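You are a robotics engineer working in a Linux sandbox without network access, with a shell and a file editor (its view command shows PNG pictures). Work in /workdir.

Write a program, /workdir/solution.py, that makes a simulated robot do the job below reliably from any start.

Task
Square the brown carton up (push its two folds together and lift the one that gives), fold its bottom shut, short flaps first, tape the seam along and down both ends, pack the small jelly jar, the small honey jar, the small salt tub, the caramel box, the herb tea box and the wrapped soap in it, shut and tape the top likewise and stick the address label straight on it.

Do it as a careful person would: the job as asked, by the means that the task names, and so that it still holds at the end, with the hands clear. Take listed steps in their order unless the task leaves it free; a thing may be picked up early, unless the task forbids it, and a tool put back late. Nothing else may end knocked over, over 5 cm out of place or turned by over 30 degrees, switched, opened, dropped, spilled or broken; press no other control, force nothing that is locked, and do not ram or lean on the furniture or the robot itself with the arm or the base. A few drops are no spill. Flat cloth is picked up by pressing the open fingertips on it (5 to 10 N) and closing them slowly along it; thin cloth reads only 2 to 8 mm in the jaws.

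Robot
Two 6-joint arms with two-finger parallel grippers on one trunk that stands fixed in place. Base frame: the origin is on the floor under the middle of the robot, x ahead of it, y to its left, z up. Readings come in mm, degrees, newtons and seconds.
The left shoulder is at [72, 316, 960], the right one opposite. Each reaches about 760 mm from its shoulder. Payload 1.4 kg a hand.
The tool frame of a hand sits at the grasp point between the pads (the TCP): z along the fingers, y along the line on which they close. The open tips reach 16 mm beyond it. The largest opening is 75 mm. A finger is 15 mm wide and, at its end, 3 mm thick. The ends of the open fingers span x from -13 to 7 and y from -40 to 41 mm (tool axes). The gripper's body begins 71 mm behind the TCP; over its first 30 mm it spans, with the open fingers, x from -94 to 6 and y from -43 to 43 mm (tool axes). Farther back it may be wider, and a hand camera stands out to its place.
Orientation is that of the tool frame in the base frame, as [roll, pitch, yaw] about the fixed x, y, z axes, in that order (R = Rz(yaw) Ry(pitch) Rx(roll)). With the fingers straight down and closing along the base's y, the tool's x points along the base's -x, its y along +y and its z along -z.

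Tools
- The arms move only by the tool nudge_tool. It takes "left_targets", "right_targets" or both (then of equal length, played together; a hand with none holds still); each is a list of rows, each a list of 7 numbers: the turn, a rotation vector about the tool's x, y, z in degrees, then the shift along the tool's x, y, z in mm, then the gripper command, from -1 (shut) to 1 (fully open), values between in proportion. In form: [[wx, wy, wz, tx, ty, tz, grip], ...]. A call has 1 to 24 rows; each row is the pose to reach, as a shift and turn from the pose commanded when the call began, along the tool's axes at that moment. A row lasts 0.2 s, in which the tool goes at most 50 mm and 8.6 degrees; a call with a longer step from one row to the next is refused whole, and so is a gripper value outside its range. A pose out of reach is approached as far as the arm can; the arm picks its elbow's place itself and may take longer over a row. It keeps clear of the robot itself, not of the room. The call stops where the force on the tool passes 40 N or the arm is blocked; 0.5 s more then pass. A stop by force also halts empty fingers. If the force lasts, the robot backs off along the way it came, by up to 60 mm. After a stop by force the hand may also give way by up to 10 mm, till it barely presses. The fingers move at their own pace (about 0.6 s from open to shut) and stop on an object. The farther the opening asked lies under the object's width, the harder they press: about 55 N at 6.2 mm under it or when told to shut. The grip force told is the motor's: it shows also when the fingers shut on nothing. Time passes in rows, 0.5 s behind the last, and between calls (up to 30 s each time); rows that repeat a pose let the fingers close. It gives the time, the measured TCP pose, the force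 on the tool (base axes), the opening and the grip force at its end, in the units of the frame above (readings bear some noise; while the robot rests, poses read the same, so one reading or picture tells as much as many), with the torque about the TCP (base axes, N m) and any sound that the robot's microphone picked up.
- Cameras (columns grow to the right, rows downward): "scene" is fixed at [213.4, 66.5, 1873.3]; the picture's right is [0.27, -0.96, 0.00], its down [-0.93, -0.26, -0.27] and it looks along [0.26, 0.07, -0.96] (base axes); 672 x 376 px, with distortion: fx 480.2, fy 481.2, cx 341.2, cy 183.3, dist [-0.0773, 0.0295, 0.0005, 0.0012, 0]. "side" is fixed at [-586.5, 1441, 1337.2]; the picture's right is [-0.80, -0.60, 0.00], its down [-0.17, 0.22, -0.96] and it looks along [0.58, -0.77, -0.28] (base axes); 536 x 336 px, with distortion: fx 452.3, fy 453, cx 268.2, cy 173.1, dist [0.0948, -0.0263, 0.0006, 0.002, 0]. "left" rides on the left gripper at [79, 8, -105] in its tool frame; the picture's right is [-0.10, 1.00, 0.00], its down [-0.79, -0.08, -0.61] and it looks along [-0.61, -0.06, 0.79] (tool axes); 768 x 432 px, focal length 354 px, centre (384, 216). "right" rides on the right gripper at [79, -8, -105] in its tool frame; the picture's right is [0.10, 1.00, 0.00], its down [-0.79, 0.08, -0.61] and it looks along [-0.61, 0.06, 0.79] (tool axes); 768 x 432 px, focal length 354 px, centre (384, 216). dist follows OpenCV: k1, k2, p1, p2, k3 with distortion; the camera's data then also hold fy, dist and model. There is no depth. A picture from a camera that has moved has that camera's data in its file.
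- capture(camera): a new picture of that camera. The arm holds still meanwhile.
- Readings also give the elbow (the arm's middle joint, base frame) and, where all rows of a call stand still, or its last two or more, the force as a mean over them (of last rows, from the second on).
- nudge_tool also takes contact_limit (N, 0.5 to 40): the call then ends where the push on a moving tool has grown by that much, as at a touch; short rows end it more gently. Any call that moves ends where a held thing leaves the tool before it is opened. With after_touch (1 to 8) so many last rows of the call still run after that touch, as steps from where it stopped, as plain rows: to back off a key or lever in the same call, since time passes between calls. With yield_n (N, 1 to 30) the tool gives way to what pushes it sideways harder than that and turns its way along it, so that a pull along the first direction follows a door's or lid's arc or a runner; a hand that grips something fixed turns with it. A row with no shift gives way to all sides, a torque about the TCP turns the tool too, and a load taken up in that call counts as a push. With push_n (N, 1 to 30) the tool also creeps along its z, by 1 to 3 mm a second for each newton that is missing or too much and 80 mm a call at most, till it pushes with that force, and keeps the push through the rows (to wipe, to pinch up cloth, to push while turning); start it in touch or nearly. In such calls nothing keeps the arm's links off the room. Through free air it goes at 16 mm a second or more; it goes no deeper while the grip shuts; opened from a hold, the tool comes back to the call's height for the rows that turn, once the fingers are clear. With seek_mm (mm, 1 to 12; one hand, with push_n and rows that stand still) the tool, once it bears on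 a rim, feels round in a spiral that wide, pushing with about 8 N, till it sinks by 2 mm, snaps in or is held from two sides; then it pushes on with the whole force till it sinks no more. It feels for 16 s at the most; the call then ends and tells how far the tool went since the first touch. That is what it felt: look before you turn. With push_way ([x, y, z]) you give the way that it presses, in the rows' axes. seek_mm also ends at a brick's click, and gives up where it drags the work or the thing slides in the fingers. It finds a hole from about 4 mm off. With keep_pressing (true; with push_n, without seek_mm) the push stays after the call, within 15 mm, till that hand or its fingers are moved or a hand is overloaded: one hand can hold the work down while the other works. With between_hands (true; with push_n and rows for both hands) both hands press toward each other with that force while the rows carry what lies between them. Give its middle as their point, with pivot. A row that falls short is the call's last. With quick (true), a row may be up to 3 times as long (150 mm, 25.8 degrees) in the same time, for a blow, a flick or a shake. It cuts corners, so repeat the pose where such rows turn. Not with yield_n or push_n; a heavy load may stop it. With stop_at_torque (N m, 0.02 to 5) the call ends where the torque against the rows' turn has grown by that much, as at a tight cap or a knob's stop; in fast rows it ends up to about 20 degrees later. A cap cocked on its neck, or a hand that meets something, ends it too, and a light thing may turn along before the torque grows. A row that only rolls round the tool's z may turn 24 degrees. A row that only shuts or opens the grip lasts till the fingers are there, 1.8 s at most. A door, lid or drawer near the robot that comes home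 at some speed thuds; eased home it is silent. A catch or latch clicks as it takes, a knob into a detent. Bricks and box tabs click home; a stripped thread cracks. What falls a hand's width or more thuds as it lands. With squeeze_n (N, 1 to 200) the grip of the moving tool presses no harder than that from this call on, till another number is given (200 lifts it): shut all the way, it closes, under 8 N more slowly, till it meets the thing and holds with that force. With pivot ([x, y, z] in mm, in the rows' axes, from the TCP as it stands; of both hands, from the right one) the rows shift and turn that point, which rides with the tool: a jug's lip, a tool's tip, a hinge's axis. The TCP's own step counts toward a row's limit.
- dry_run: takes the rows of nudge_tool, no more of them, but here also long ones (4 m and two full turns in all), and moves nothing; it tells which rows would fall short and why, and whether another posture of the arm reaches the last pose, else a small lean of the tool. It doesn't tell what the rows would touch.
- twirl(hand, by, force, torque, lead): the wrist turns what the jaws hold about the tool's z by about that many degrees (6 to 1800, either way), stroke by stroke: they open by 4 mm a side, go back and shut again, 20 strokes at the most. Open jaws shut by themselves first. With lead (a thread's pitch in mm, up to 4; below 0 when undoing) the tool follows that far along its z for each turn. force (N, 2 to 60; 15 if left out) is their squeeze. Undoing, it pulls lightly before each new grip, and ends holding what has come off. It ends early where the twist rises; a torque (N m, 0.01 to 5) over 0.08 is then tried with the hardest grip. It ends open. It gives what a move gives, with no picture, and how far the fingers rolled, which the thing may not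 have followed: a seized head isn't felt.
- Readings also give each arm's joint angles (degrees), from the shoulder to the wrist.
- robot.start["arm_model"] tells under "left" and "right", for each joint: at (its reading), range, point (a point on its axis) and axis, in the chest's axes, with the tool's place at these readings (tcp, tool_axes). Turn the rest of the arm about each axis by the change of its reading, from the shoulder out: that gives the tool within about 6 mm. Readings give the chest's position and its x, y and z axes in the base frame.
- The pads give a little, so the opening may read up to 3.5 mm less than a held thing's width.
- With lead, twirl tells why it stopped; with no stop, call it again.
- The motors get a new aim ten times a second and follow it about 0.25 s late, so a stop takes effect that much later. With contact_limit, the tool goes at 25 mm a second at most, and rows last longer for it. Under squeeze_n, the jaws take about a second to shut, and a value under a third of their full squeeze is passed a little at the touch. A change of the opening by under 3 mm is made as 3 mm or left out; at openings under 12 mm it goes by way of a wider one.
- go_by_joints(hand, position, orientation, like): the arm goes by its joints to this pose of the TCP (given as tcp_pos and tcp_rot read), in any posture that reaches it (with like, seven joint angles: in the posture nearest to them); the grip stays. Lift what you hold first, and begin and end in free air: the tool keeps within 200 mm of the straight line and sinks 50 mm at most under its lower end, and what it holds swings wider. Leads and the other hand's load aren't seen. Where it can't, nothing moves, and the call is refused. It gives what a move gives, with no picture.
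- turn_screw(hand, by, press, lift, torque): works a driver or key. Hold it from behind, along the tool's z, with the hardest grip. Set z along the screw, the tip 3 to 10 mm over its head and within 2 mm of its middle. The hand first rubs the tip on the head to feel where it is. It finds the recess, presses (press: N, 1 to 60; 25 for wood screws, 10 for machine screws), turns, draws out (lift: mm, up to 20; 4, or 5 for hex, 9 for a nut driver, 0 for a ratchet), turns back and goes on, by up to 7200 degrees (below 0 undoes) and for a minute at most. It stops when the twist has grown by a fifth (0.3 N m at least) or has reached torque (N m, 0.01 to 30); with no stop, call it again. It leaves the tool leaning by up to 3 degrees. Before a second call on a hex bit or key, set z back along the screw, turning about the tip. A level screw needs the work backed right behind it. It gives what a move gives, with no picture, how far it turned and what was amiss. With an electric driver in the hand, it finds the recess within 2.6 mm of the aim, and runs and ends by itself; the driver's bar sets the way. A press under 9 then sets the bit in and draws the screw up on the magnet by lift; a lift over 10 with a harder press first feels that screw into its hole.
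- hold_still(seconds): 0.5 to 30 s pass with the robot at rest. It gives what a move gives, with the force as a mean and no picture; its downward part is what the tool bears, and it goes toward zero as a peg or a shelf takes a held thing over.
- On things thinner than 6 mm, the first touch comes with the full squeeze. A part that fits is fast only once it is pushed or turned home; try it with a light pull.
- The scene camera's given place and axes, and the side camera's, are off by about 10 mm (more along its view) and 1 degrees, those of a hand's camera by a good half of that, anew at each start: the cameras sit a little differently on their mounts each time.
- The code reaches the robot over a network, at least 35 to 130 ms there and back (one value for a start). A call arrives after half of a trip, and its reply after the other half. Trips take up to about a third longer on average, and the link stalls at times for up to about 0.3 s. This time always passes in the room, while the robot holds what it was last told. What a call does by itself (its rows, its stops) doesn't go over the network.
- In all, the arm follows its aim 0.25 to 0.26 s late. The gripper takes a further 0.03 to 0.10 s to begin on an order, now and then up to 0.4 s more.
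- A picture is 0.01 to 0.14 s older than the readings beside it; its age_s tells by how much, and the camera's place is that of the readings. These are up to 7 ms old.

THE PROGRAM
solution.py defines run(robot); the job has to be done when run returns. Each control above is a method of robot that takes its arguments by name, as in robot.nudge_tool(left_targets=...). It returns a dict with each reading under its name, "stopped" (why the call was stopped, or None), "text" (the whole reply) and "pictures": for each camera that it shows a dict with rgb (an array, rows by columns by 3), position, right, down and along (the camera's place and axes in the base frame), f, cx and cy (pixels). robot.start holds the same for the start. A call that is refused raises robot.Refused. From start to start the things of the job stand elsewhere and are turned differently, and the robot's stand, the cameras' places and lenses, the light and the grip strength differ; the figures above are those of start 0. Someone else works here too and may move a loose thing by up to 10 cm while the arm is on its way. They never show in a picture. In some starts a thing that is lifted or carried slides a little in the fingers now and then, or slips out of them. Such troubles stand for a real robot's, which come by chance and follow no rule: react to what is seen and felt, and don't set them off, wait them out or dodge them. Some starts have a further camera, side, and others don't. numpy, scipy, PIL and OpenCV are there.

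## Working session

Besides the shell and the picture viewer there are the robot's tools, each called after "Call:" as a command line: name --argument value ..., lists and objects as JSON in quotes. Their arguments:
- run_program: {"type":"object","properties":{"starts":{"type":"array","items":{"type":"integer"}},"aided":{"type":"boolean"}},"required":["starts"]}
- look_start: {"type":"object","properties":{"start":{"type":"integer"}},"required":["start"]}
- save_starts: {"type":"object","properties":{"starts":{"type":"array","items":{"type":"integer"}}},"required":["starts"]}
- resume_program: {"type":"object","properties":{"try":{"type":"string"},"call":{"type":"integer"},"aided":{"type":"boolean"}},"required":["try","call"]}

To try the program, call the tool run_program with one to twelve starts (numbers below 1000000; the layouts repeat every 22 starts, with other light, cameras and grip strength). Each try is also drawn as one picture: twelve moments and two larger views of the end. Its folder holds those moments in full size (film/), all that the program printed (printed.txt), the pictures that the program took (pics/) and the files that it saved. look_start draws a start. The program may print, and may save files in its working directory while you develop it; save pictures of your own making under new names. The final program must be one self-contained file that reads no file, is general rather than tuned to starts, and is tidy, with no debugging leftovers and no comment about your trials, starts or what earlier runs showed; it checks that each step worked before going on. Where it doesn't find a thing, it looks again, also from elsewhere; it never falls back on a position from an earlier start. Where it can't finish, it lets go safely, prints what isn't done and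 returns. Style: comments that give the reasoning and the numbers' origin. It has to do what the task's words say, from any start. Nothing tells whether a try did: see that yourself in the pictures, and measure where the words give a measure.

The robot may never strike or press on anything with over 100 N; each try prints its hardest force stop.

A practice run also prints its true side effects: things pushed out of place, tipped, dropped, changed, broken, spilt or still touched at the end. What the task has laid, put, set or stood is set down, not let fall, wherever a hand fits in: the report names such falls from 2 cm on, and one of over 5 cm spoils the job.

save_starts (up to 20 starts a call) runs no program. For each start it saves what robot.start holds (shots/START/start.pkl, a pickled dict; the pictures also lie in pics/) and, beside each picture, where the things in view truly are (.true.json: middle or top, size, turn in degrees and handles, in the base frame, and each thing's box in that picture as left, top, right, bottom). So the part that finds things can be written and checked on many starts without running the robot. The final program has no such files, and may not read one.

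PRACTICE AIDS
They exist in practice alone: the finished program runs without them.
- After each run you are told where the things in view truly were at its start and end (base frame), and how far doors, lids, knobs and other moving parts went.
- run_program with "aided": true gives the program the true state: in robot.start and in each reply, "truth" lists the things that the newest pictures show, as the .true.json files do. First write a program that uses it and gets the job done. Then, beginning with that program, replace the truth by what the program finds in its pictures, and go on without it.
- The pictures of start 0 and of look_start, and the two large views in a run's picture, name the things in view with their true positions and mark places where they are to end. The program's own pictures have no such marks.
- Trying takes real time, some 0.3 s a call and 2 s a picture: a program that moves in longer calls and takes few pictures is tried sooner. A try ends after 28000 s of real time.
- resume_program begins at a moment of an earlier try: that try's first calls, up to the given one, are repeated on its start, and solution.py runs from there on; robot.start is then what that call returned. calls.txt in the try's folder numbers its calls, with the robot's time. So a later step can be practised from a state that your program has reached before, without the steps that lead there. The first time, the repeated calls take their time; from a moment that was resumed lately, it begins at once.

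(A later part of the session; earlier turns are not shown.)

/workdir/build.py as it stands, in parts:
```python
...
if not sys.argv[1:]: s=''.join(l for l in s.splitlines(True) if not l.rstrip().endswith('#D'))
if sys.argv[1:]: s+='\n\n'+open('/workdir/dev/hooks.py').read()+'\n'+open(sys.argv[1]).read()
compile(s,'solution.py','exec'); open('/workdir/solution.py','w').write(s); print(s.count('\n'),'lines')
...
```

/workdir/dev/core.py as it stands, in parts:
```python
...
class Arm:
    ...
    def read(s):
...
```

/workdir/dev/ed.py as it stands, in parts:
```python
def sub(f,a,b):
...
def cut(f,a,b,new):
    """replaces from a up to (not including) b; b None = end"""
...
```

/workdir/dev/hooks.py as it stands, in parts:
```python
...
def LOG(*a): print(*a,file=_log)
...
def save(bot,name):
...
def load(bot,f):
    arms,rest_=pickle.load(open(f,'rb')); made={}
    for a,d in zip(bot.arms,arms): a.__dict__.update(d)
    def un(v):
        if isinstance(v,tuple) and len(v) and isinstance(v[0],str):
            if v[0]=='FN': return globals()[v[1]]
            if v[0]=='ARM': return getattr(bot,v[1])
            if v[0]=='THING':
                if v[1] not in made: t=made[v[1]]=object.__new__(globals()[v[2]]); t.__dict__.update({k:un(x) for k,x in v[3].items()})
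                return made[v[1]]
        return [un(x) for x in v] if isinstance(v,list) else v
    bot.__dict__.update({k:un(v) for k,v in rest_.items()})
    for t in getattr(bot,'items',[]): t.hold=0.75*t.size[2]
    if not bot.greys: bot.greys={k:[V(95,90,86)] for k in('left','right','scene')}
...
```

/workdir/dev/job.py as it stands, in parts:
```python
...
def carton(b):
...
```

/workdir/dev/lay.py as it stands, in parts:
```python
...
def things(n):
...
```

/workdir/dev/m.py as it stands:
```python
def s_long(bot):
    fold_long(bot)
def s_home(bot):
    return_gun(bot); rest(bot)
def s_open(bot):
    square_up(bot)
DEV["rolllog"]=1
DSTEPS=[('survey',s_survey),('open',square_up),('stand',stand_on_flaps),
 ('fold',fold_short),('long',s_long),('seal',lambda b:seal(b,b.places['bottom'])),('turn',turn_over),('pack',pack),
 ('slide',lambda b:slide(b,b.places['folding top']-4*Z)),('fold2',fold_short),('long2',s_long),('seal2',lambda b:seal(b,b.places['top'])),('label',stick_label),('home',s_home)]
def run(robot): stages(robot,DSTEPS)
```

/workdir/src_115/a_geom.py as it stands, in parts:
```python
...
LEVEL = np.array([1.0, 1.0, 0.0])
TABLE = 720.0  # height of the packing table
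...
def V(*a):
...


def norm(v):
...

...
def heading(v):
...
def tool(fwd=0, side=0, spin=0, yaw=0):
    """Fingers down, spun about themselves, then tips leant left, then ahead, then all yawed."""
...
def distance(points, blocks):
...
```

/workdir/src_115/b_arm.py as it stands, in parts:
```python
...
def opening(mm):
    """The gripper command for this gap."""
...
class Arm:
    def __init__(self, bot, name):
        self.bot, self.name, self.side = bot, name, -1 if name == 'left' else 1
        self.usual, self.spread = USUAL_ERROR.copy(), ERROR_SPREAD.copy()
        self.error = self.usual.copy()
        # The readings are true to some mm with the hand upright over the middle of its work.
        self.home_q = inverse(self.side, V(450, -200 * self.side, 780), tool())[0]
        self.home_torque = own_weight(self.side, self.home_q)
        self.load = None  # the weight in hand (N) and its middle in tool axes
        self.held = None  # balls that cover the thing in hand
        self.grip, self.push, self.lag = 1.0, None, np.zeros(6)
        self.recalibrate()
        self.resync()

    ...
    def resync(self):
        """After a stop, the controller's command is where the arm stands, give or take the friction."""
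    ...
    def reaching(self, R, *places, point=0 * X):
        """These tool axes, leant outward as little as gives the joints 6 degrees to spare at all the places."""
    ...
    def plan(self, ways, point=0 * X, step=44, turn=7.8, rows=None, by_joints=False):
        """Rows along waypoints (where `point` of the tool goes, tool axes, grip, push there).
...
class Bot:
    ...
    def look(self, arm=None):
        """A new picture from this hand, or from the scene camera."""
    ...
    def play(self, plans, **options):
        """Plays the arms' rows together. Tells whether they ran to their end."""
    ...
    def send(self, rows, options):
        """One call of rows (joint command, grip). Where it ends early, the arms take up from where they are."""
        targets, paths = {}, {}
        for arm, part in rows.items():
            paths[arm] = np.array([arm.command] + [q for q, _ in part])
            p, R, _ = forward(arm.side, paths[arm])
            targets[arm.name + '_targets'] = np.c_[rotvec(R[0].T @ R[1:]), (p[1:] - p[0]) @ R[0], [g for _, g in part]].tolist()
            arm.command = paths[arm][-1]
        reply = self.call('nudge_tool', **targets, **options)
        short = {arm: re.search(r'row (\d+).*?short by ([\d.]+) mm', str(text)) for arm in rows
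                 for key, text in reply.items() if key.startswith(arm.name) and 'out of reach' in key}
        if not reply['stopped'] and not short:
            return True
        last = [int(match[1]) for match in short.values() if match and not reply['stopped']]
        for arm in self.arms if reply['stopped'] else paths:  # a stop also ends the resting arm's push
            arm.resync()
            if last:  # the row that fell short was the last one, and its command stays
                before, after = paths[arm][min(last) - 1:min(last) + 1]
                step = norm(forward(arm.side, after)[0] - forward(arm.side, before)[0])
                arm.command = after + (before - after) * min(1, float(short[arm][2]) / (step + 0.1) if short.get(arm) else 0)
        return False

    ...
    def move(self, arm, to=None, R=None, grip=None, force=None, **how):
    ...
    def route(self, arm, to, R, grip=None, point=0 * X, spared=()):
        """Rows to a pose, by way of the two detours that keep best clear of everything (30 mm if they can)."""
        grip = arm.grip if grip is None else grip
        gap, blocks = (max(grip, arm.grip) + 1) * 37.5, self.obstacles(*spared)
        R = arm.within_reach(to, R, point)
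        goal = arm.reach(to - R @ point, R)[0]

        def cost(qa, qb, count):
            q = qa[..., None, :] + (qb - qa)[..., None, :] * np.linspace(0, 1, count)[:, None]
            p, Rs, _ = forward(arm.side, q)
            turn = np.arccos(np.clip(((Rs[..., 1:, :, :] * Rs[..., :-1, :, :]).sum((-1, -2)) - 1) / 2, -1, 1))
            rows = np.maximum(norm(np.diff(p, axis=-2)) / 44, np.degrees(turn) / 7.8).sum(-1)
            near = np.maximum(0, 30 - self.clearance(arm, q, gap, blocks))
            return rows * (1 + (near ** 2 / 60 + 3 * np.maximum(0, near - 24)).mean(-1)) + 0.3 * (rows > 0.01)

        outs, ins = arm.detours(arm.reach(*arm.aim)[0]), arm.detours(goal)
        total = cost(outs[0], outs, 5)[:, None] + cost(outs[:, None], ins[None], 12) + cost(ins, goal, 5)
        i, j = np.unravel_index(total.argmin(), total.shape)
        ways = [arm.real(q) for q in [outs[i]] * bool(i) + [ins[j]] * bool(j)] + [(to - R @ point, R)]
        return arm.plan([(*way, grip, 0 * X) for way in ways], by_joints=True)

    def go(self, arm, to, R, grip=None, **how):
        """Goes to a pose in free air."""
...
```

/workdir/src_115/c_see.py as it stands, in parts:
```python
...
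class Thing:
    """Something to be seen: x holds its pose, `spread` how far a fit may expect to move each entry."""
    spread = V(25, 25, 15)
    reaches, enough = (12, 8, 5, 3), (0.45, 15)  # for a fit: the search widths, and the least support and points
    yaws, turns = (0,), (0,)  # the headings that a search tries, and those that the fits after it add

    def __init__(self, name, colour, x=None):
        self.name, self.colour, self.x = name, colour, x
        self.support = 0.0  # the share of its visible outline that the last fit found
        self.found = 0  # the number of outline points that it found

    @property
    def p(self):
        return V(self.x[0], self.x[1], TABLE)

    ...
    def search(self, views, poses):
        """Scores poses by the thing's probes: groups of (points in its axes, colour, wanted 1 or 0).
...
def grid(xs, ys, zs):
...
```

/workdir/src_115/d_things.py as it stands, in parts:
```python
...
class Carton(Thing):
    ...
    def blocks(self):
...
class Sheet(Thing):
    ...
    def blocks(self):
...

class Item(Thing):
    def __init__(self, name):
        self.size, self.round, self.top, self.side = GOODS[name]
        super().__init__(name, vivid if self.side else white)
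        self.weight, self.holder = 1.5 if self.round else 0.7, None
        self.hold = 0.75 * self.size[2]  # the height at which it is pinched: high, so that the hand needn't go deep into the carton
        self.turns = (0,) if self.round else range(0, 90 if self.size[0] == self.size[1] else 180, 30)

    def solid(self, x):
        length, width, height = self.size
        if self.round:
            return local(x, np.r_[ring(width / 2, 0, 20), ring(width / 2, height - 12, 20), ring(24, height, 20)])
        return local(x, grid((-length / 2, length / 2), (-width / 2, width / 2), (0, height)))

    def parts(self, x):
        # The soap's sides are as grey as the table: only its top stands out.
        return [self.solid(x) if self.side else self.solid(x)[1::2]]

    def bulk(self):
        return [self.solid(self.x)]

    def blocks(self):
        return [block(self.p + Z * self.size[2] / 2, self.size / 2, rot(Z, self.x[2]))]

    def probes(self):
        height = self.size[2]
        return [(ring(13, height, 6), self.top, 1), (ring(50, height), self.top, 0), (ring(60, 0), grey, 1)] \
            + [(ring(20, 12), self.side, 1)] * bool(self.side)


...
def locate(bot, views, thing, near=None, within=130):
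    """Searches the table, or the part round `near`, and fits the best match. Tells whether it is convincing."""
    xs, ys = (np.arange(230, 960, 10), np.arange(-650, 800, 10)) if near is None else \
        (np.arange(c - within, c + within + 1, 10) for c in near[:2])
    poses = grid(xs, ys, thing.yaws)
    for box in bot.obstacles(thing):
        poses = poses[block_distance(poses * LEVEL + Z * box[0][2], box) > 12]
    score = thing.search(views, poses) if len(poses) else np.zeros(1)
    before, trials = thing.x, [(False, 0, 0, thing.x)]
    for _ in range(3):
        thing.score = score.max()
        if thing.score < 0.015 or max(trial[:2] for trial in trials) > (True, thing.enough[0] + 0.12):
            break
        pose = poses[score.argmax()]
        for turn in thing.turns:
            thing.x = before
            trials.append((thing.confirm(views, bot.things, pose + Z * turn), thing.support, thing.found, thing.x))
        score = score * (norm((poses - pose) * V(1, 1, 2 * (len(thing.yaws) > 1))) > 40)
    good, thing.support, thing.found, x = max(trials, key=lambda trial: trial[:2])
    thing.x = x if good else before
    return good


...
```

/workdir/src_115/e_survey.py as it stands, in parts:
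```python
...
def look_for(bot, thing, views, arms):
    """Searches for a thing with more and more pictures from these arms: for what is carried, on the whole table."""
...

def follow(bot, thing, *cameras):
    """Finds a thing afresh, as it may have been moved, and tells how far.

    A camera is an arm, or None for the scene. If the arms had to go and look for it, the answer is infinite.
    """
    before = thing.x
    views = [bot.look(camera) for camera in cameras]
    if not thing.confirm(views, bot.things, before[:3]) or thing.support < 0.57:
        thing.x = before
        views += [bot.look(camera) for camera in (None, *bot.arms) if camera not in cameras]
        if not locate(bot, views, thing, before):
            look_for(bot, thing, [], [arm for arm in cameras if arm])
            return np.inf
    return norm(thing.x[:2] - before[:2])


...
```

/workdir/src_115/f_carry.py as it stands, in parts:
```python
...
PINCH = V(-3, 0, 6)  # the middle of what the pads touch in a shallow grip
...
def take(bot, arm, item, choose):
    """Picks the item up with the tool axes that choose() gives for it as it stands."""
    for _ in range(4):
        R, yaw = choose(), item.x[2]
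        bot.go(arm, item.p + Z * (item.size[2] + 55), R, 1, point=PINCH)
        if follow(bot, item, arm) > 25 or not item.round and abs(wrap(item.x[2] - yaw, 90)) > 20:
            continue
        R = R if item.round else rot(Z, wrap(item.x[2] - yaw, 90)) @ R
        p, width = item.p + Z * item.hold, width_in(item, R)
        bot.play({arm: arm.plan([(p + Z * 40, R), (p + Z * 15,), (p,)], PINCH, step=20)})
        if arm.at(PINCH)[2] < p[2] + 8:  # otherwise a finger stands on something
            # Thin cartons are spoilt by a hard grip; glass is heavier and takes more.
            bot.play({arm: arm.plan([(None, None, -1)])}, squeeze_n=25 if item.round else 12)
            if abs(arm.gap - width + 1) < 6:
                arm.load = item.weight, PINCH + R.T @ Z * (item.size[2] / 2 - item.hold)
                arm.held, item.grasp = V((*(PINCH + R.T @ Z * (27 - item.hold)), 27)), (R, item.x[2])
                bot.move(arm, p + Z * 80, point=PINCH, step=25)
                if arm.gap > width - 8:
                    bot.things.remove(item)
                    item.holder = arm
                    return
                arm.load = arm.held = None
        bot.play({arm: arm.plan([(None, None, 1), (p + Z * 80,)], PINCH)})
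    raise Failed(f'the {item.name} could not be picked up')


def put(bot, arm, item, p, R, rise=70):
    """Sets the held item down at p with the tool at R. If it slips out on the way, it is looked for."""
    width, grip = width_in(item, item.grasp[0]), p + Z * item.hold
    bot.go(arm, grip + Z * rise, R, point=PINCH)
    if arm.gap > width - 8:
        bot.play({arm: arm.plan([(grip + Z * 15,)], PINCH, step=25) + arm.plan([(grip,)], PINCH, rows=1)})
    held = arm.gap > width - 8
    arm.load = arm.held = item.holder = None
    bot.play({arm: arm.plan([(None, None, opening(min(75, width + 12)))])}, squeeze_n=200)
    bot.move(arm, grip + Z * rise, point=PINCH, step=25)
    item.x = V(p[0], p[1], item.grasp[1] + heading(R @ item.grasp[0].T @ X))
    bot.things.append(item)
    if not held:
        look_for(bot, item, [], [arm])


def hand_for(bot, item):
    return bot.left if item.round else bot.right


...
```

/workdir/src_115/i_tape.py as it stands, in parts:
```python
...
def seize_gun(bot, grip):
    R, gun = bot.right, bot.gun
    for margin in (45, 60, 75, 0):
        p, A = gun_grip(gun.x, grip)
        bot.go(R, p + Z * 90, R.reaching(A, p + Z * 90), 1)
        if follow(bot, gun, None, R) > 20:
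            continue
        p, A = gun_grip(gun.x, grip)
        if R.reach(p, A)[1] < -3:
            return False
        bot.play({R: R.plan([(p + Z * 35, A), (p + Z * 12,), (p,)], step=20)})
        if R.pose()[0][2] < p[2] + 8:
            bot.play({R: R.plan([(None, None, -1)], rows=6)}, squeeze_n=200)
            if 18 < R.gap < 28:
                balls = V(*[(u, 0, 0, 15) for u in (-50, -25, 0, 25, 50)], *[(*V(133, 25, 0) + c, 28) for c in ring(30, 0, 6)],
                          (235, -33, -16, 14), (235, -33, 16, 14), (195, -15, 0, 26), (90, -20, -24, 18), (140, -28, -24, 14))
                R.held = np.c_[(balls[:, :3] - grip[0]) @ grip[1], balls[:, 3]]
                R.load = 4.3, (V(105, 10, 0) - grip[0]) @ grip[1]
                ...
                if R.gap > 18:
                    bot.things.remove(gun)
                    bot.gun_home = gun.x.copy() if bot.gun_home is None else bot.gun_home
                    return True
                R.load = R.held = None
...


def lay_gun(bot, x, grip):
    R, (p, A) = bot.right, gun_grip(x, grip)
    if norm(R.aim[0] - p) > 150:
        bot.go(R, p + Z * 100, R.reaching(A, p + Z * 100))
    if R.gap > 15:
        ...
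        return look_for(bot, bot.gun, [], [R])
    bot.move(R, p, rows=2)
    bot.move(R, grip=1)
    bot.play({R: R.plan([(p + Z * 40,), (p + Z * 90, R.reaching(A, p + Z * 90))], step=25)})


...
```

```bash
cd /workdir; cat dev/ed.py; cat > /tmp/e.py <<'E'
exec(open('/workdir/dev/ed.py').read())
sub('b_arm','''        self.grip, self.push, self.lag = 1.0, None, np.zeros(6)
''','''        self.lost_at = None  # where the hand was when that last slipped out
        self.grip, self.push, self.lag = 1.0, None, np.zeros(6)
''')
sub('b_arm','''            arm.resync()
            if last:''','''            arm.resync()
            if re.search(arm.name + r' hand\\W+the held thing left', str(reply['stopped'])):
                arm.lost_at = arm.aim[0]
            if last:''')
sub('c_see','''    yaws, turns = (0,), (0,)  # the headings that a search tries, and those that the fits after it add
''','''    yaws, turns = (0,), (0,)  # the headings that a search tries, and those that the fits after it add
    farthest = 960  # the x up to which it is searched for
''')
sub('d_things','''class Item(Thing):
''','''class Item(Thing):
    farthest = 740  # no hand reaches beyond that, and the pictures on the board look much like goods

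''')
sub('d_things','''    poses = grid(xs, ys, thing.yaws)
    for box''','''    poses = grid(xs[xs < thing.farthest], ys, thing.yaws)
    for box''')
sub('e_survey','''def follow(bot, thing, *cameras):''','''def find_lost(bot, arm, thing):
    """Looks for what has slipped out of the hand: from above where that was, then on the whole table."""
    below = (arm.aim[0] if arm.lost_at is None else arm.lost_at) * LEVEL + Z * TABLE
    arm.load = arm.held = arm.lost_at = None
    above = below + Z * (distance(below, bot.carton.blocks()) < 120) * 100 + Z * 190
    bot.go(arm, above, arm.reaching(tool(5), above), 1)
    bot.things.append(thing)
    if not locate(bot, [bot.look(camera) for camera in (None, *bot.arms)], thing, below, 160):
        look_for(bot, thing, [], [arm])


def follow(bot, thing, *cameras):''')
sub('f_carry','''                bot.move(arm, p + Z * 80, point=PINCH, step=25)
                if arm.gap > width - 8:''','''                if not bot.move(arm, p + Z * 80, point=PINCH, step=25):
                    bot.move(arm, rows=5)  # if the fingers are empty, they need a second to show it
                if arm.gap > width - 8:''')
sub('f_carry','''                    item.holder = arm
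                    return''','''                    item.holder, arm.lost_at = arm, None
                    return''')
cut('f_carry','''    held = arm.gap > width - 8
''','''def hand_for''','''    item.holder = None
    if arm.gap < width - 8 or arm.lost_at is not None:
        return find_lost(bot, arm, item)
    arm.load = arm.held = None
    bot.play({arm: arm.plan([(None, None, opening(min(75, width + 12)))])}, squeeze_n=200)
    bot.move(arm, grip + Z * rise, point=PINCH, step=25)
    item.x = V(p[0], p[1], item.grasp[1] + heading(R @ item.grasp[0].T @ X))
    bot.things.append(item)


''')
sub('k_pack','''            arm.load = arm.held = item.holder = None
            bot.things.append(item)
            look_for(bot, item, [], [arm])
            return False''','''            item.holder = None
            find_lost(bot, arm, item)
            return False''')
E
python3 /tmp/e.py; diff -r src src_115 | head -120
```

```text
def sub(f,a,b):
    f='/workdir/src/'+f+'.py' if '/' not in f else f
    s=open(f).read(); assert s.count(a)==1,(f,a[:60],s.count(a)); open(f,'w').write(s.replace(a,b))
def cut(f,a,b,new):
    """replaces from a up to (not including) b; b None = end"""
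    f='/workdir/src/'+f+'.py' if '/' not in f else f
    s=open(f).read(); assert s.count(a)==1,(f,a[:60],s.count(a)); i=s.index(a); j=len(s) if b is None else s.index(b,i+1)
    open(f,'w').write(s[:i]+new+s[j:])
diff -r src/b_arm.py src_115/b_arm.py
32d31
<         self.lost_at = None  # where the hand was when that last slipped out
260,261d258
<             if re.search(arm.name + r' hand\W+the held thing left', str(reply['stopped'])):
<                 arm.lost_at = arm.aim[0]
diff -r src/c_see.py src_115/c_see.py
115d114
<     farthest = 960  # the x up to which it is searched for
diff -r src/d_things.py src_115/d_things.py
207,208d206
<     farthest = 740  # no hand reaches beyond that, and the pictures on the board look much like goods
< 
321c319
<     poses = grid(xs[xs < thing.farthest], ys, thing.yaws)
---
>     poses = grid(xs, ys, thing.yaws)
diff -r src/e_survey.py src_115/e_survey.py
109,119d108
< def find_lost(bot, arm, thing):
<     """Looks for what has slipped out of the hand: from above where that was, then on the whole table."""
<     below = (arm.aim[0] if arm.lost_at is None else arm.lost_at) * LEVEL + Z * TABLE
<     arm.load = arm.held = arm.lost_at = None
<     above = below + Z * (distance(below, bot.carton.blocks()) < 120) * 100 + Z * 190
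<     bot.go(arm, above, arm.reaching(tool(5), above), 1)
<     bot.things.append(thing)
<     if not locate(bot, [bot.look(camera) for camera in (None, *bot.arms)], thing, below, 160):
<         look_for(bot, thing, [], [arm])
< 
< 
diff -r src/f_carry.py src_115/f_carry.py
40,41c40
<                 if not bot.move(arm, p + Z * 80, point=PINCH, step=25):
<                     bot.move(arm, rows=5)  # if the fingers are empty, they need a second to show it
---
>                 bot.move(arm, p + Z * 80, point=PINCH, step=25)
44c43
<                     item.holder, arm.lost_at = arm, None
---
>                     item.holder = arm
57,60c56,57
<     item.holder = None
<     if arm.gap < width - 8 or arm.lost_at is not None:
<         return find_lost(bot, arm, item)
<     arm.load = arm.held = None
---
>     held = arm.gap > width - 8
>     arm.load = arm.held = item.holder = None
64a62,63
>     if not held:
>         look_for(bot, item, [], [arm])
diff -r src/k_pack.py src_115/k_pack.py
92,93c92,94
<             item.holder = None
<             find_lost(bot, arm, item)
---
>             arm.load = arm.held = item.holder = None
>             bot.things.append(item)
>             look_for(bot, item, [], [arm])
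```

```bash
cd /workdir; cat > /tmp/e.py <<'E'
exec(open('/workdir/dev/ed.py').read())
cut('i_tape','''    if norm(R.aim[0] - p) > 150:
''','''    bot.move(R, p, rows=2)
''','''    if R.gap > 15 and norm(R.aim[0] - p) > 150:
        bot.go(R, p + Z * 100, R.reaching(A, p + Z * 100))
    if R.gap > 15:
        bot.play({R: R.plan([(p + Z * 40, A), (p + Z * 15,), (p + Z * 2,)], step=20)})
    if R.gap < 15:
        return find_lost(bot, R, bot.gun)
    R.load = R.held = None
    bot.gun.x = x
    bot.things.append(bot.gun)
''')
sub('i_tape','''                    bot.gun_home = gun.x.copy() if bot.gun_home is None else bot.gun_home
''','''                    bot.gun_home, R.lost_at = gun.x.copy() if bot.gun_home is None else bot.gun_home, None
''')
sub('e_survey','''    bot.go(arm, above, arm.reaching(tool(5), above), 1)
''','''    bot.play({arm: arm.plan([(None, None, 1)])}, squeeze_n=200)
    bot.go(arm, above, arm.reaching(tool(5), above))
''')
sub('dev/hooks.py','''    for a,d in zip(bot.arms,arms): a.__dict__.update(d)
''','''    for a,d in zip(bot.arms,arms): a.__dict__.update(d)
''') if 0 else None
E
python3 /tmp/e.py; grep -n 'squeeze_n' src/*.py | cut -c1-150; cp dev/m.py dev/m4.py; cat >> dev/m4.py <<'E'
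_hs=hold_shut
def hold_shut(bot):
    _hs(bot); R=bot.right; p=R.aim[0]
    for dz in (150,0,150,0,150,0):
        bot.move(R,p+Z*dz,step=20); LOG('   test gap',R.gap)
_swing=swing
def swing(bot,*poses):
    LOG('   test gap at swing',bot.right.gap); raise KeyError('stop')
E
python3 build.py dev/m4.py
```

```text
src/e_survey.py:114:    bot.play({arm: arm.plan([(None, None, 1)])}, squeeze_n=200)
src/f_carry.py:36:            bot.play({arm: arm.plan([(None, None, -1)])}, squeeze_n=25 if item.round else 12)
src/f_carry.py:61:    bot.play({arm: arm.plan([(None, None, opening(min(75, width + 12)))])}, squeeze_n=200)
src/g_open.py:256:            bot.play({arm: arm.plan([(None, None, -1)])}, squeeze_n=200)
src/i_tape.py:40:            bot.play({R: R.plan([(None, None, -1)], rows=6)}, squeeze_n=200)
src/k_pack.py:106:            bot.play({arm: arm.plan([(None, None, opening(width + 9))])}, squeeze_n=200)
src/l_label.py:30:        bot.play({L: L.plan([(None, None, -1)])}, squeeze_n=200)
3146 lines
```

Call:
resume_program --try "115_start98" --call 226 --aided true

```text
start 98: the program ran to its end; ended at 383 s after 37 calls; force stops 0; side effects: parcel back bottom is still touched; parcel front bottom is still touched; parcel gun is still touched; picture: runs/116_start98/film.png
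truly, at the start (base frame, mm): brown carton middle [485.0, 225.0, 722.0], turned -90.0 degrees; small jelly jar middle [508.0, 632.0, 751.0], turned -177.0 degrees; brown carton inside top [440.0, 225.0, 798.0], turned -90.0 degrees; small honey jar middle [442.0, 427.0, 751.0], turned -118.0 degrees; small salt tub middle [437.0, 659.0, 750.0], turned 89.0 degrees; caramel box middle [340.0, -223.0, 750.0], turned -92.0 degrees; herb tea box middle [360.0, -93.0, 752.0], turned -134.0 degrees; wrapped soap middle [357.0, -330.0, 737.0], turned -131.0 degrees; address label middle [555.0, 485.0, 795.0], turned -90.0 degrees; brown carton back bottom flap middle [396.0, 75.0, 731.0], turned to 0.0 degrees (shut 90.0, open 0.0); brown carton back wall middle [485.0, 75.0, 731.0], turned to 178.0 degrees (shut 90.0, open 0.0); brown carton left bottom flap middle [400.0, 260.0, 728.0], turned to 0.0 degrees (shut 90.0, open 0.0); brown carton front bottom flap middle [396.0, 225.0, 722.0], turned to 0.0 degrees (shut 90.0, open 0.0); brown carton left wall middle [485.0, 260.0, 728.0], turned to 2.0 degrees (shut 90.0, open 0.0); brown carton back top flap middle [574.0, 75.0, 731.0], turned to 0.0 degrees (shut 90.0, open 0.0); brown carton left top flap middle [570.0, 260.0, 728.0], turned to 0.0 degrees (shut 90.0, open 0.0)
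truly, at the end (base frame, mm): brown carton middle [452.0, -114.0, 846.0], turned -32.0 degrees; small jelly jar middle [508.0, 632.0, 751.0], turned -177.0 degrees; brown carton inside top [494.0, -49.0, 891.0], turned -32.0 degrees; small honey jar middle [442.0, 427.0, 751.0], turned -118.0 degrees; small salt tub middle [437.0, 659.0, 750.0], turned 89.0 degrees; caramel box middle [374.0, -419.0, 750.0], turned -90.0 degrees; herb tea box middle [448.0, -373.0, 752.0], turned -133.0 degrees; wrapped soap middle [357.0, -330.0, 737.0], turned -131.0 degrees; address label middle [555.0, 485.0, 795.0], turned -90.0 degrees; brown carton left bottom flap middle [433.0, -13.0, 893.0], turned to 90.0 degrees (shut 90.0, open 0.0); brown carton left wall middle [402.0, 9.0, 846.0], turned to 87.4 degrees (shut 90.0, open 0.0); red tape gun middle [616.0, -124.0, 1066.0], turned -26.0 degrees; brown carton front bottom flap middle [473.0, -82.0, 897.0], turned to 90.3 degrees (shut 90.0, open 0.0); brown carton back bottom flap middle [520.0, -20.0, 897.0], turned to 90.3 degrees (shut 90.0, open 0.0); brown carton back wall middle [540.0, 12.0, 846.0], turned to 92.6 degrees (shut 90.0, open 0.0); brown carton right bottom flap middle [559.0, -89.0, 893.0], turned to 90.0 degrees (shut 90.0, open 0.0)
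truly, parts that move: brown carton back bottom flap turns from 90 (shut) to 0 (open) degrees: 0 at the start, -1.4 to 90.3 on the way, 90.3 at the end; brown carton back wall turns from 90 (shut) to 0 (open) degrees: 178 at the start, 45 to 178 on the way, 92.6 at the end; brown carton left bottom flap turns from 90 (shut) to 0 (open) degrees: 0 at the start, -5.2 to 98.4 on the way, 90 at the end; brown carton front bottom flap turns from 90 (shut) to 0 (open) degrees: 0 at the start, -4.4 to 90.3 on the way, 90.3 at the end; brown carton left wall turns from 90 (shut) to 0 (open) degrees: 2 at the start, 2 to 135 on the way, 87.4 at the end; brown carton back top flap turns from 90 (shut) to 0 (open) degrees: 0 at the start, -1.9 to 1.1 on the way, 0.2 at the end; brown carton left top flap turns from 90 (shut) to 0 (open) degrees: 0 at the start, 0 to 0.8 on the way, 0.7 at the end; brown carton front top flap turns from 90 (shut) to 0 (open) degrees: 0 at the start, -0.2 to 3.9 on the way, 1.9 at the end
FAILED seal KeyError('stop')
```

```bash
cd /workdir; ls runs/102_start0/film; tail -12 runs/102_start0/log.txt | cut -c1-200; python3 - <<'E'
from PIL import Image
import glob
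fs=sorted(glob.glob('runs/102_start0/film/*'))[-1:]+sorted(glob.glob('runs/102_start0/pics/*scene.png'))[-1:]
im=Image.new('RGB',(1536,480))
for i,f in enumerate(fs):
    a=Image.open(f).convert('RGB'); a.thumbnail((768,480)); im.paste(a,(i*768,0))
im.save('v/a.png')
E
```

```text
00_0s.png
01_86s.png
02_210s.png
03_299s.png
04_415s.png
05_474s.png
06_576s.png
07_667s.png
08_724s.png
09_761s.png
10_813s.png
11_837s.png
#595 t823 pinch<tip_over | l [497  17 976] e[ 31 -30  96] f[ -2.2   6.6 -18. ] g0 | r [387 -54 882] e[1 0 0] f[-1.9 -0.5  1.3] g75
#596 t824 pinch<tip_over | l [490  14 978] e[ 24 -34  98] f[ -2.4   6.1 -20.3] g0 | r [387 -49 885] e[1 6 3] f[-1.6  0.2  1.5] g75
#597 t825 pinch<tip_over | l [471   0 980] e[  7 -47 100] f[ -2.9   7.3 -22.6] g0 | r [389 -26 905] e[ 3 27 22] f[-0.2  0.6  0.5] g75
#598 t826 pinch<tip_over | l [470   0 980] e[  6 -47 100] f[ -2.6   7.1 -23. ] g0 | r [389 -26 905] e[ 3 27 22] f[-0.6  0.4  0.8] g75
#599 t828 pinch<tip_over | l [484  10 977] e[ 19 -38  97] f[ -2.1   7.8 -20.5] g0 | r [389 -37 896] e[ 3 17 13] f[-0.4 -0.8  0.3] g75
#600 t829 pinch<tip_over | l [493  18 977] e[ 27 -31  94] f[ -2.2   7.6 -19.9] g0 | r [389 -46 889] e[3 9 4] f[-1.7 -1.4  0.2] g75
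#601 t830 pinch<tip_over | l [503  45 993] e[ 25 -25  93] f[ -3.1   7.3 -24.5] g0 | r [373 -76 897] e[ 0  0 -1] f[-6.9 -1.6  4.7] g75
      dq [-26.3 -19.   14.  -30.4 -30.2  -0.9]
#602 t833 go<watch | l [ 322  221 1017] e[ 13 -10  26] f[  3.7   1.9 -23.9] g74
#603 t837 go<watch | r [ 306 -232  988] e[-1  1  1] f[-0.9 -0.4  3.4] g75
    recognise on flaps [0.0, 0.68] [500. -39. -33.  88.  86.  96.  82. 101.]
FAILED turn the carton could not be turned over
```

View /workdir/v/a.png

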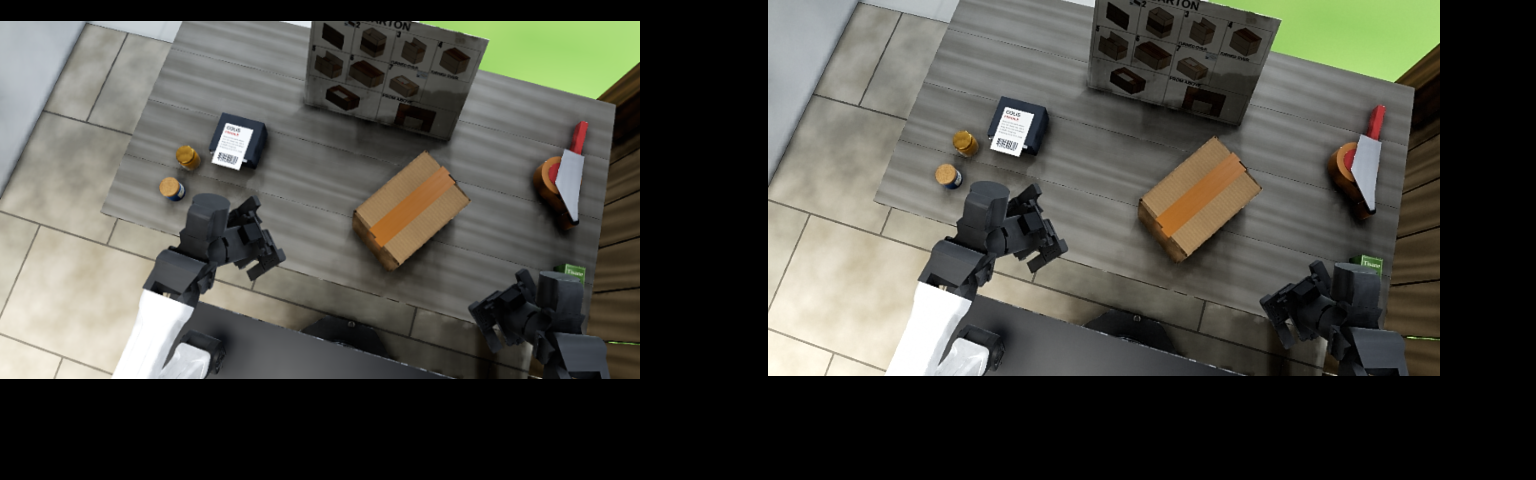

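```bash
cd /workdir; grep -A12 'hold_shut<tape' runs/116_start98/log.txt | cut -c1-150 | tail -12; tail -8 runs/116_start98/calls.txt; for d in runs/11[2-5]_start*; do python3 - $d <<'E'
import re,sys
L=open(sys.argv[1]+'/log.txt').read().split('\n'); o=[]
T={int(l.split()[0]):float(l.split()[1]) for l in open(sys.argv[1]+'/calls.txt') if l[0].isdigit()}
prev=None
for l in L:
    m=re.match(r'#(\d+) t(\d+) (\S+)',l)
    if m:
        if m[3]=='go<tape' and prev: o.append('%d:%.1f'%(int(m[1])-int(prev[1]),int(m[2])-int(prev[2])))
        prev=m
print(sys.argv[1][5:],*o,end=' | ')
E
done
```

```text
   test gap 21.9
#263 t383 go<tape | r [ 594  -91 1099] e[ 5  0 -9] f[ 1.   0.4 -0.1] g22
   test gap at swing 21.9
FAILED seal Traceback (most recent call last):
  File "solution.py", line 3082, in stages
    at=None; DEV['stage']=name; save(bot,name); f(bot)
                                                ~^^^^^
  File "solution.py", line 3136, in <lambda>
    ('fold',fold_short),('long',s_long),('seal',lambda b:seal(b,b.places['bottom'])),('turn',turn_over),('pack',pack),
                                                         ~~~~^^^^^^^^^^^^^^^^^^^^^^
  File "solution.py", line 2606, in seal
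    tape(bot)
256 361.3 s nudge_tool
257 363.7 s nudge_tool
258 366.0 s nudge_tool
259 368.2 s nudge_tool
260 370.5 s nudge_tool
261 376.1 s nudge_tool
262 381.6 s nudge_tool
263 382.9 s nudge_tool
112_start45 2:11.0 2:10.0 | 112_start52 3:12.0 2:11.0 | 112_start53 3:12.0 2:11.0 | 112_start54 3:11.0 2:11.0 | 112_start55 2:11.0 2:10.0 | 112_start56 2:11.0 2:11.0 | 112_start58 2:11.0 2:11.0 | 112_start59 3:12.0 2:11.0 | 112_start60 3:12.0 2:11.0 | 112_start66 3:12.0 2:11.0 | 112_start68 2:11.0 2:10.0 | 112_start69 3:12.0 2:11.0 | 113_start53 | 114_start70 2:11.0 2:10.0 | 114_start71 2:12.0 2:10.0 | 114_start72 2:11.0 2:10.0 | 114_start73 3:12.0 2:12.0 | 114_start75 3:12.0 2:11.0 | 114_start79 2:11.0 2:11.0 | 114_start80 2:11.0 2:10.0 | 114_start83 2:11.0 2:11.0 | 114_start84 2:10.0 | 114_start85 | 114_start86 2:11.0 2:10.0 | 114_start87 3:12.0 2:11.0 | 115_start100 2:11.0 2:11.0 | 115_start103 2:11.0 2:11.0 | 115_start104 3:12.0 2:10.0 | 115_start106 2:11.0 2:10.0 2:11.0 | 115_start107 3:11.0 2:10.0 | 115_start88 3:11.0 2:11.0 | 115_start89 2:11.0 2:11.0 | 115_start90 2:11.0 | 115_start91 2:11.0 2:11.0 | 115_start96 2:11.0 2:12.0 | 115_start98 2:10.0 1:2.0 | 115_start99 2:10.0 2:10.0 | 
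```

```bash
cd /workdir; cat > /tmp/e.py <<'E'
exec(open('/workdir/dev/ed.py').read())
sub('b_arm','''        return arm.plan([(*way, grip, 0 * X) for way in ways], by_joints=True)
''','''        pace = 0.55 if arm.load and arm.load[0] > 3 else 1  # the gun is long and heavy, and is carried gently
        return arm.plan([(*way, grip, 0 * X) for way in ways], step=44 * pace, turn=7.8 * pace, by_joints=True)
''')
E
python3 /tmp/e.py; python3 build.py dev/m.py; rm -rf src_117; cp -r src src_117; cat dev/sm.sh
```

```text
3139 lines
#!/bin/bash
# summary of a run: last stage, failure, oddities
for f in /workdir/runs/${1}*/log.txt; do d=$(dirname $f); echo "== $(basename $d) $(grep CKPT $f | tail -1 | cut -d' ' -f2,4,6) $(grep FAILED $f | cut -c1-150)"; grep -E '^ *(tape [0-9]|label [TF]|!)' $f | sed -E 's/ +/ /g' | cut -c1-100 | head -${2:-6}; done
```

Call:
run_program --starts '[90,110,111,112,113,114,115,116,117,118,119,120]' --aided true

```text
start 90: the program ran to its end; ended at 1169 s after 893 calls; force stops 0; side effects: none; picture: runs/117_start90/film.png
truly, at the start (base frame, mm): brown carton middle [505.0, 40.0, 722.0], turned -76.0 degrees; small jelly jar middle [498.0, 254.0, 751.0], turned -110.0 degrees; brown carton inside top [462.0, 29.0, 798.0], turned -76.0 degrees; small honey jar middle [543.0, 456.0, 751.0], turned -111.0 degrees; small salt tub middle [417.0, 254.0, 750.0], turned -90.0 degrees; caramel box middle [398.0, -213.0, 750.0], turned 176.0 degrees; herb tea box middle [437.0, -357.0, 752.0], turned 25.0 degrees; wrapped soap middle [412.0, -453.0, 737.0], turned -157.0 degrees; address label middle [698.0, 325.0, 795.0], turned -122.0 degrees; brown carton back bottom flap middle [456.0, -127.0, 731.0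], turned to 0.0 degrees (shut 90.0, open 0.0); brown carton front bottom flap middle [419.0, 18.0, 722.0], turned to 0.0 degrees (shut 90.0, open 0.0); brown carton right bottom flap middle [469.0, -160.0, 724.0], turned to -0.0 degrees (shut 90.0, open 0.0); brown carton left bottom flap middle [414.0, 53.0, 728.0], turned to 0.0 degrees (shut 90.0, open 0.0); brown carton back wall middle [542.0, -105.0, 731.0], turned to 178.0 degrees (shut 90.0, open 0.0); brown carton right wall middle [551.0, -139.0, 724.0], turned to 2.0 degrees (shut 90.0, open 0.0); brown carton left wall middle [496.0, 74.0, 728.0], turned to 2.0 degrees (shut 90.0, open 0.0)
truly, at the end (base frame, mm): brown carton middle [462.0, -124.0, 772.0], turned 147.0 degrees; small jelly jar middle [587.0, -65.0, 758.0], turned -157.0 degrees; brown carton inside top [504.0, -59.0, 728.0], turned 147.0 degrees; small honey jar middle [471.0, 13.0, 758.0], turned 165.0 degrees; small salt tub middle [533.0, -23.0, 753.0], turned 160.0 degrees; caramel box middle [430.0, -64.0, 757.0], turned -36.0 degrees; herb tea box middle [547.0, -124.0, 759.0], turned 55.0 degrees; wrapped soap middle [495.0, -84.0, 740.0], turned 147.0 degrees; address label middle [528.0, -30.0, 825.0], turned -122.0 degrees; brown carton front top flap middle [483.0, -92.0, 823.0], turned to 90.3 degrees (shut 90.0, open 0.0); brown carton right top flap middle [441.0, -18.0, 819.0], turned to 90.0 degrees (shut 90.0, open 0.0); brown carton right wall middle [409.0, 3.0, 772.0], turned to 88.6 degrees (shut 90.0, open 0.0); brown carton left top flap middle [564.0, -99.0, 819.0], turned to 90.0 degrees (shut 90.0, open 0.0); brown carton back top flap middle [522.0, -25.0, 823.0], turned to 90.3 degrees (shut 90.0, open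 0.0)
truly, parts that move: brown carton back bottom flap turns from 90 (shut) to 0 (open) degrees: 0 at the start, -1.4 to 90.3 on the way, 90 at the end; brown carton front bottom flap turns from 90 (shut) to 0 (open) degrees: 0 at the start, 0 to 90.3 on the way, 90 at the end; brown carton right bottom flap turns from 90 (shut) to 0 (open) degrees: -0 at the start, -0 to 117.3 on the way, 89.7 at the end; brown carton left bottom flap turns from 90 (shut) to 0 (open) degrees: 0 at the start, -4.6 to 121.8 on the way, 89.7 at the end; brown carton back wall turns from 90 (shut) to 0 (open) degrees: 178 at the start, 45 to 178 on the way, 91.4 at the end; brown carton right wall turns from 90 (shut) to 0 (open) degrees: 2 at the start, 2 to 135 on the way, 88.6 at the end; brown carton left wall turns from 90 (shut) to 0 (open) degrees: 2 at the start, 2 to 135 on the way, 88.6 at the end; brown carton right top flap turns from 90 (shut) to 0 (open) degrees: -0 at the start, -0 to 103.2 on the way, 90 at the end
DONE 1168

start 110: the program ran to its end; ended at 1103 s after 845 calls; force stops 0; side effects: none; picture: runs/117_start110/film.png
truly, at the start (base frame, mm): brown carton middle [485.0, 175.0, 722.0], turned -90.0 degrees; small jelly jar middle [340.0, 425.0, 751.0], turned -107.0 degrees; brown carton inside top [440.0, 175.0, 798.0], turned -90.0 degrees; small honey jar middle [504.0, 555.0, 751.0], turned -140.0 degrees; small salt tub middle [410.0, 564.0, 750.0], turned 30.0 degrees; caramel box middle [331.0, -255.0, 750.0], turned 83.0 degrees; herb tea box middle [400.0, -237.0, 752.0], turned -87.0 degrees; wrapped soap middle [400.0, -404.0, 737.0], turned -46.0 degrees; address label middle [555.0, 435.0, 795.0],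 turned -90.0 degrees; brown carton left bottom flap middle [400.0, 210.0, 728.0], turned to 0.0 degrees (shut 90.0, open 0.0); brown carton front bottom flap middle [396.0, 175.0, 722.0], turned to 0.0 degrees (shut 90.0, open 0.0); brown carton back bottom flap middle [396.0, 25.0, 731.0], turned to 0.0 degrees (shut 90.0, open 0.0); brown carton left wall middle [485.0, 210.0, 728.0], turned to 2.0 degrees (shut 90.0, open 0.0); brown carton back wall middle [485.0, 25.0, 731.0], turned to 178.0 degrees (shut 90.0, open 0.0); brown carton left top flap middle [570.0, 210.0, 728.0], turned to 0.0 degrees (shut 90.0, open 0.0); brown carton front top flap middle [574.0, 175.0, 722.0], turned to 0.0 degrees (shut 90.0, open 0.0)
truly, at the end (base frame, mm): brown carton middle [431.0, -84.0, 772.0], turned 147.0 degrees; small jelly jar middle [564.0, -24.0, 758.0], turned 135.0 degrees; brown carton inside top [473.0, -20.0, 728.0], turned 147.0 degrees; small honey jar middle [443.0, 49.0, 758.0], turned -47.0 degrees; small salt tub middle [502.0, 18.0, 753.0], turned -62.0 degrees; caramel box middle [399.0, -15.0, 757.0], turned 156.0 degrees; herb tea box middle [512.0, -89.0, 759.0], turned -33.0 degrees; wrapped soap middle [461.0, -48.0, 740.0], turned -32.0 degrees; address label middle [490.0, 10.0, 825.0], turned -122.0 degrees; brown carton front top flap middle [452.0, -52.0, 823.0], turned to 90.3 degrees (shut 90.0, open 0.0); brown carton right wall middle [377.0, 42.0, 772.0], turned to 88.6 degrees (shut 90.0, open 0.0); brown carton right top flap middle [410.0, 22.0, 819.0], turned to 90.0 degrees (shut 90.0, open 0.0); label feeder middle [581.0, 435.0, 757.0], turned -90.0 degrees; brown carton left top flap middle [533.0, -59.0, 819.0], turned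 to 90.0 degrees (shut 90.0, open 0.0); brown carton back top flap middle [491.0, 15.0, 823.0], turned to 90.3 degrees (shut 90.0, open 0.0); brown carton front bottom flap middle [452.0, -52.0, 722.0], turned to 90.0 degrees (shut 90.0, open 0.0)
truly, parts that move: brown carton left bottom flap turns from 90 (shut) to 0 (open) degrees: 0 at the start, -2.4 to 102.5 on the way, 89.7 at the end; brown carton front bottom flap turns from 90 (shut) to 0 (open) degrees: 0 at the start, -1.5 to 90.3 on the way, 90 at the end; brown carton back bottom flap turns from 90 (shut) to 0 (open) degrees: 0 at the start, -1.3 to 90.3 on the way, 90 at the end; brown carton left wall turns from 90 (shut) to 0 (open) degrees: 2 at the start, 2 to 135 on the way, 88.6 at the end; brown carton back wall turns from 90 (shut) to 0 (open) degrees: 178 at the start, 45 to 178 on the way, 91.4 at the end; brown carton left top flap turns from 90 (shut) to 0 (open) degrees: 0 at the start, 0 to 103.1 on the way, 90 at the end; brown carton front top flap turns from 90 (shut) to 0 (open) degrees: 0 at the start, -1.8 to 90.3 on the way, 90.3 at the end; brown carton right bottom flap turns from 90 (shut) to 0 (open) degrees: -0 at the start, -0 to 116.4 on the way, 89.7 at the end
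DONE 1103

start 111: the program ran to its end; ended at 342 s after 254 calls; force stops 0; side effects: none; picture: runs/117_start111/film.png
truly, at the start (base frame, mm): brown carton middle [539.0, -40.0, 722.0], turned -100.0 degrees; small jelly jar middle [438.0, 242.0, 751.0], turned -137.0 degrees; brown carton inside top [495.0, -32.0, 798.0], turned -100.0 degrees; small honey jar middle [545.0, 364.0, 751.0], turned -42.0 degrees; small salt tub middle [525.0, 496.0, 750.0], turned 70.0 degrees; caramel box middle [377.0, -52.0, 750.0], turned -107.0 degrees; herb tea box middle [419.0, -373.0, 752.0], turned -89.0 degrees; wrapped soap middle [419.0, -461.0, 737.0], turned -116.0 degrees; address label middle [659.0, 353.0, 795.0], turned -99.0 degrees; brown carton back bottom flap middle [427.0, -173.0, 731.0], turned to 0.0 degrees (shut 90.0, open 0.0); brown carton right bottom flap middle [425.0, -208.0, 724.0], turned to -0.0 degrees (shut 90.0, open 0.0); brown carton front bottom flap middle [452.0, -25.0, 722.0], turned to 0.0 degrees (shut 90.0, open 0.0); brown carton left bottom flap middle [461.0, 9.0, 728.0], turned to 0.0 degrees (shut 90.0, open 0.0); brown carton back wall middle [514.0, -188.0, 731.0], turned to 178.0 degrees (shut 90.0, open 0.0); brown carton left wall middle [545.0, -5.0, 728.0], turned to 2.0 degrees (shut 90.0, open 0.0); brown carton back top flap middle [602.0, -203.0, 731.0], turned to 0.0 degrees (shut 90.0, open 0.0)
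truly, at the end (base frame, mm): brown carton middle [448.0, -115.0, 846.0], turned -34.0 degrees; small jelly jar middle [439.0, 288.0, 751.0], turned -138.0 degrees; brown carton inside top [491.0, -51.0, 891.0], turned -34.0 degrees; small honey jar middle [545.0, 364.0, 751.0], turned -42.0 degrees; small salt tub middle [525.0, 496.0, 750.0], turned 70.0 degrees; caramel box middle [404.0, -558.0, 750.0], turned -92.0 degrees; herb tea box middle [419.0, -373.0, 752.0], turned -89.0 degrees; wrapped soap middle [419.0, -461.0, 737.0], turned -116.0 degrees; address label middle [659.0, 353.0, 795.0], turned -99.0 degrees; red tape gun middle [667.0, -390.0, 749.0], turned 50.0 degrees; brown carton left wall middle [401.0, 10.0, 846.0], turned to 87.4 degrees (shut 90.0, open 0.0); brown carton left bottom flap middle [432.0, -13.0, 894.0], turned to 88.8 degrees (shut 90.0, open 0.0); brown carton left top flap middle [401.0, 9.0, 762.0], turned to 1.1 degrees (shut 90.0, open 0.0); brown carton back bottom flap middle [523.0, -14.0, 922.0], turned to 48.6 degrees (shut 90.0, open 0.0); brown carton right wall middle [587.0, -115.0, 846.0], turned to 87.4 degrees (shut 90.0, open 0.0); brown carton right top flap middle [586.0, -115.0, 762.0], turned to -0.0 degrees (shut 90.0, open 0.0)
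truly, parts that move: brown carton back bottom flap turns from 90 (shut) to 0 (open) degrees: 0 at the start, -0.7 to 90.3 on the way, 48.6 at the end; brown carton right bottom flap turns from 90 (shut) to 0 (open) degrees: -0 at the start, -0 to 120.2 on the way, 88.7 at the end; brown carton front bottom flap turns from 90 (shut) to 0 (open) degrees: 0 at the start, -1.2 to 90.3 on the way, 52.9 at the end; brown carton left bottom flap turns from 90 (shut) to 0 (open) degrees: 0 at the start, -3.6 to 120.7 on the way, 88.8 at the end; brown carton back wall turns from 90 (shut) to 0 (open) degrees: 178 at the start, 45 to 178 on the way, 92.6 at the end; brown carton left wall turns from 90 (shut) to 0 (open) degrees: 2 at the start, 2 to 135 on the way, 87.4 at the end; brown carton back top flap turns from 90 (shut) to 0 (open) degrees: 0 at the start, 0 to 0.5 on the way, 0.5 at the end; brown carton right wall turns from 90 (shut) to 0 (open) degrees: 2 at the start, 2 to 135 on the way, 87.4 at the end
FAILED seal Failed('the tape gun is out of reach')

start 112: the program ran to its end; ended at 1119 s after 830 calls; force stops 0; side effects: none; picture: runs/117_start112/film.png
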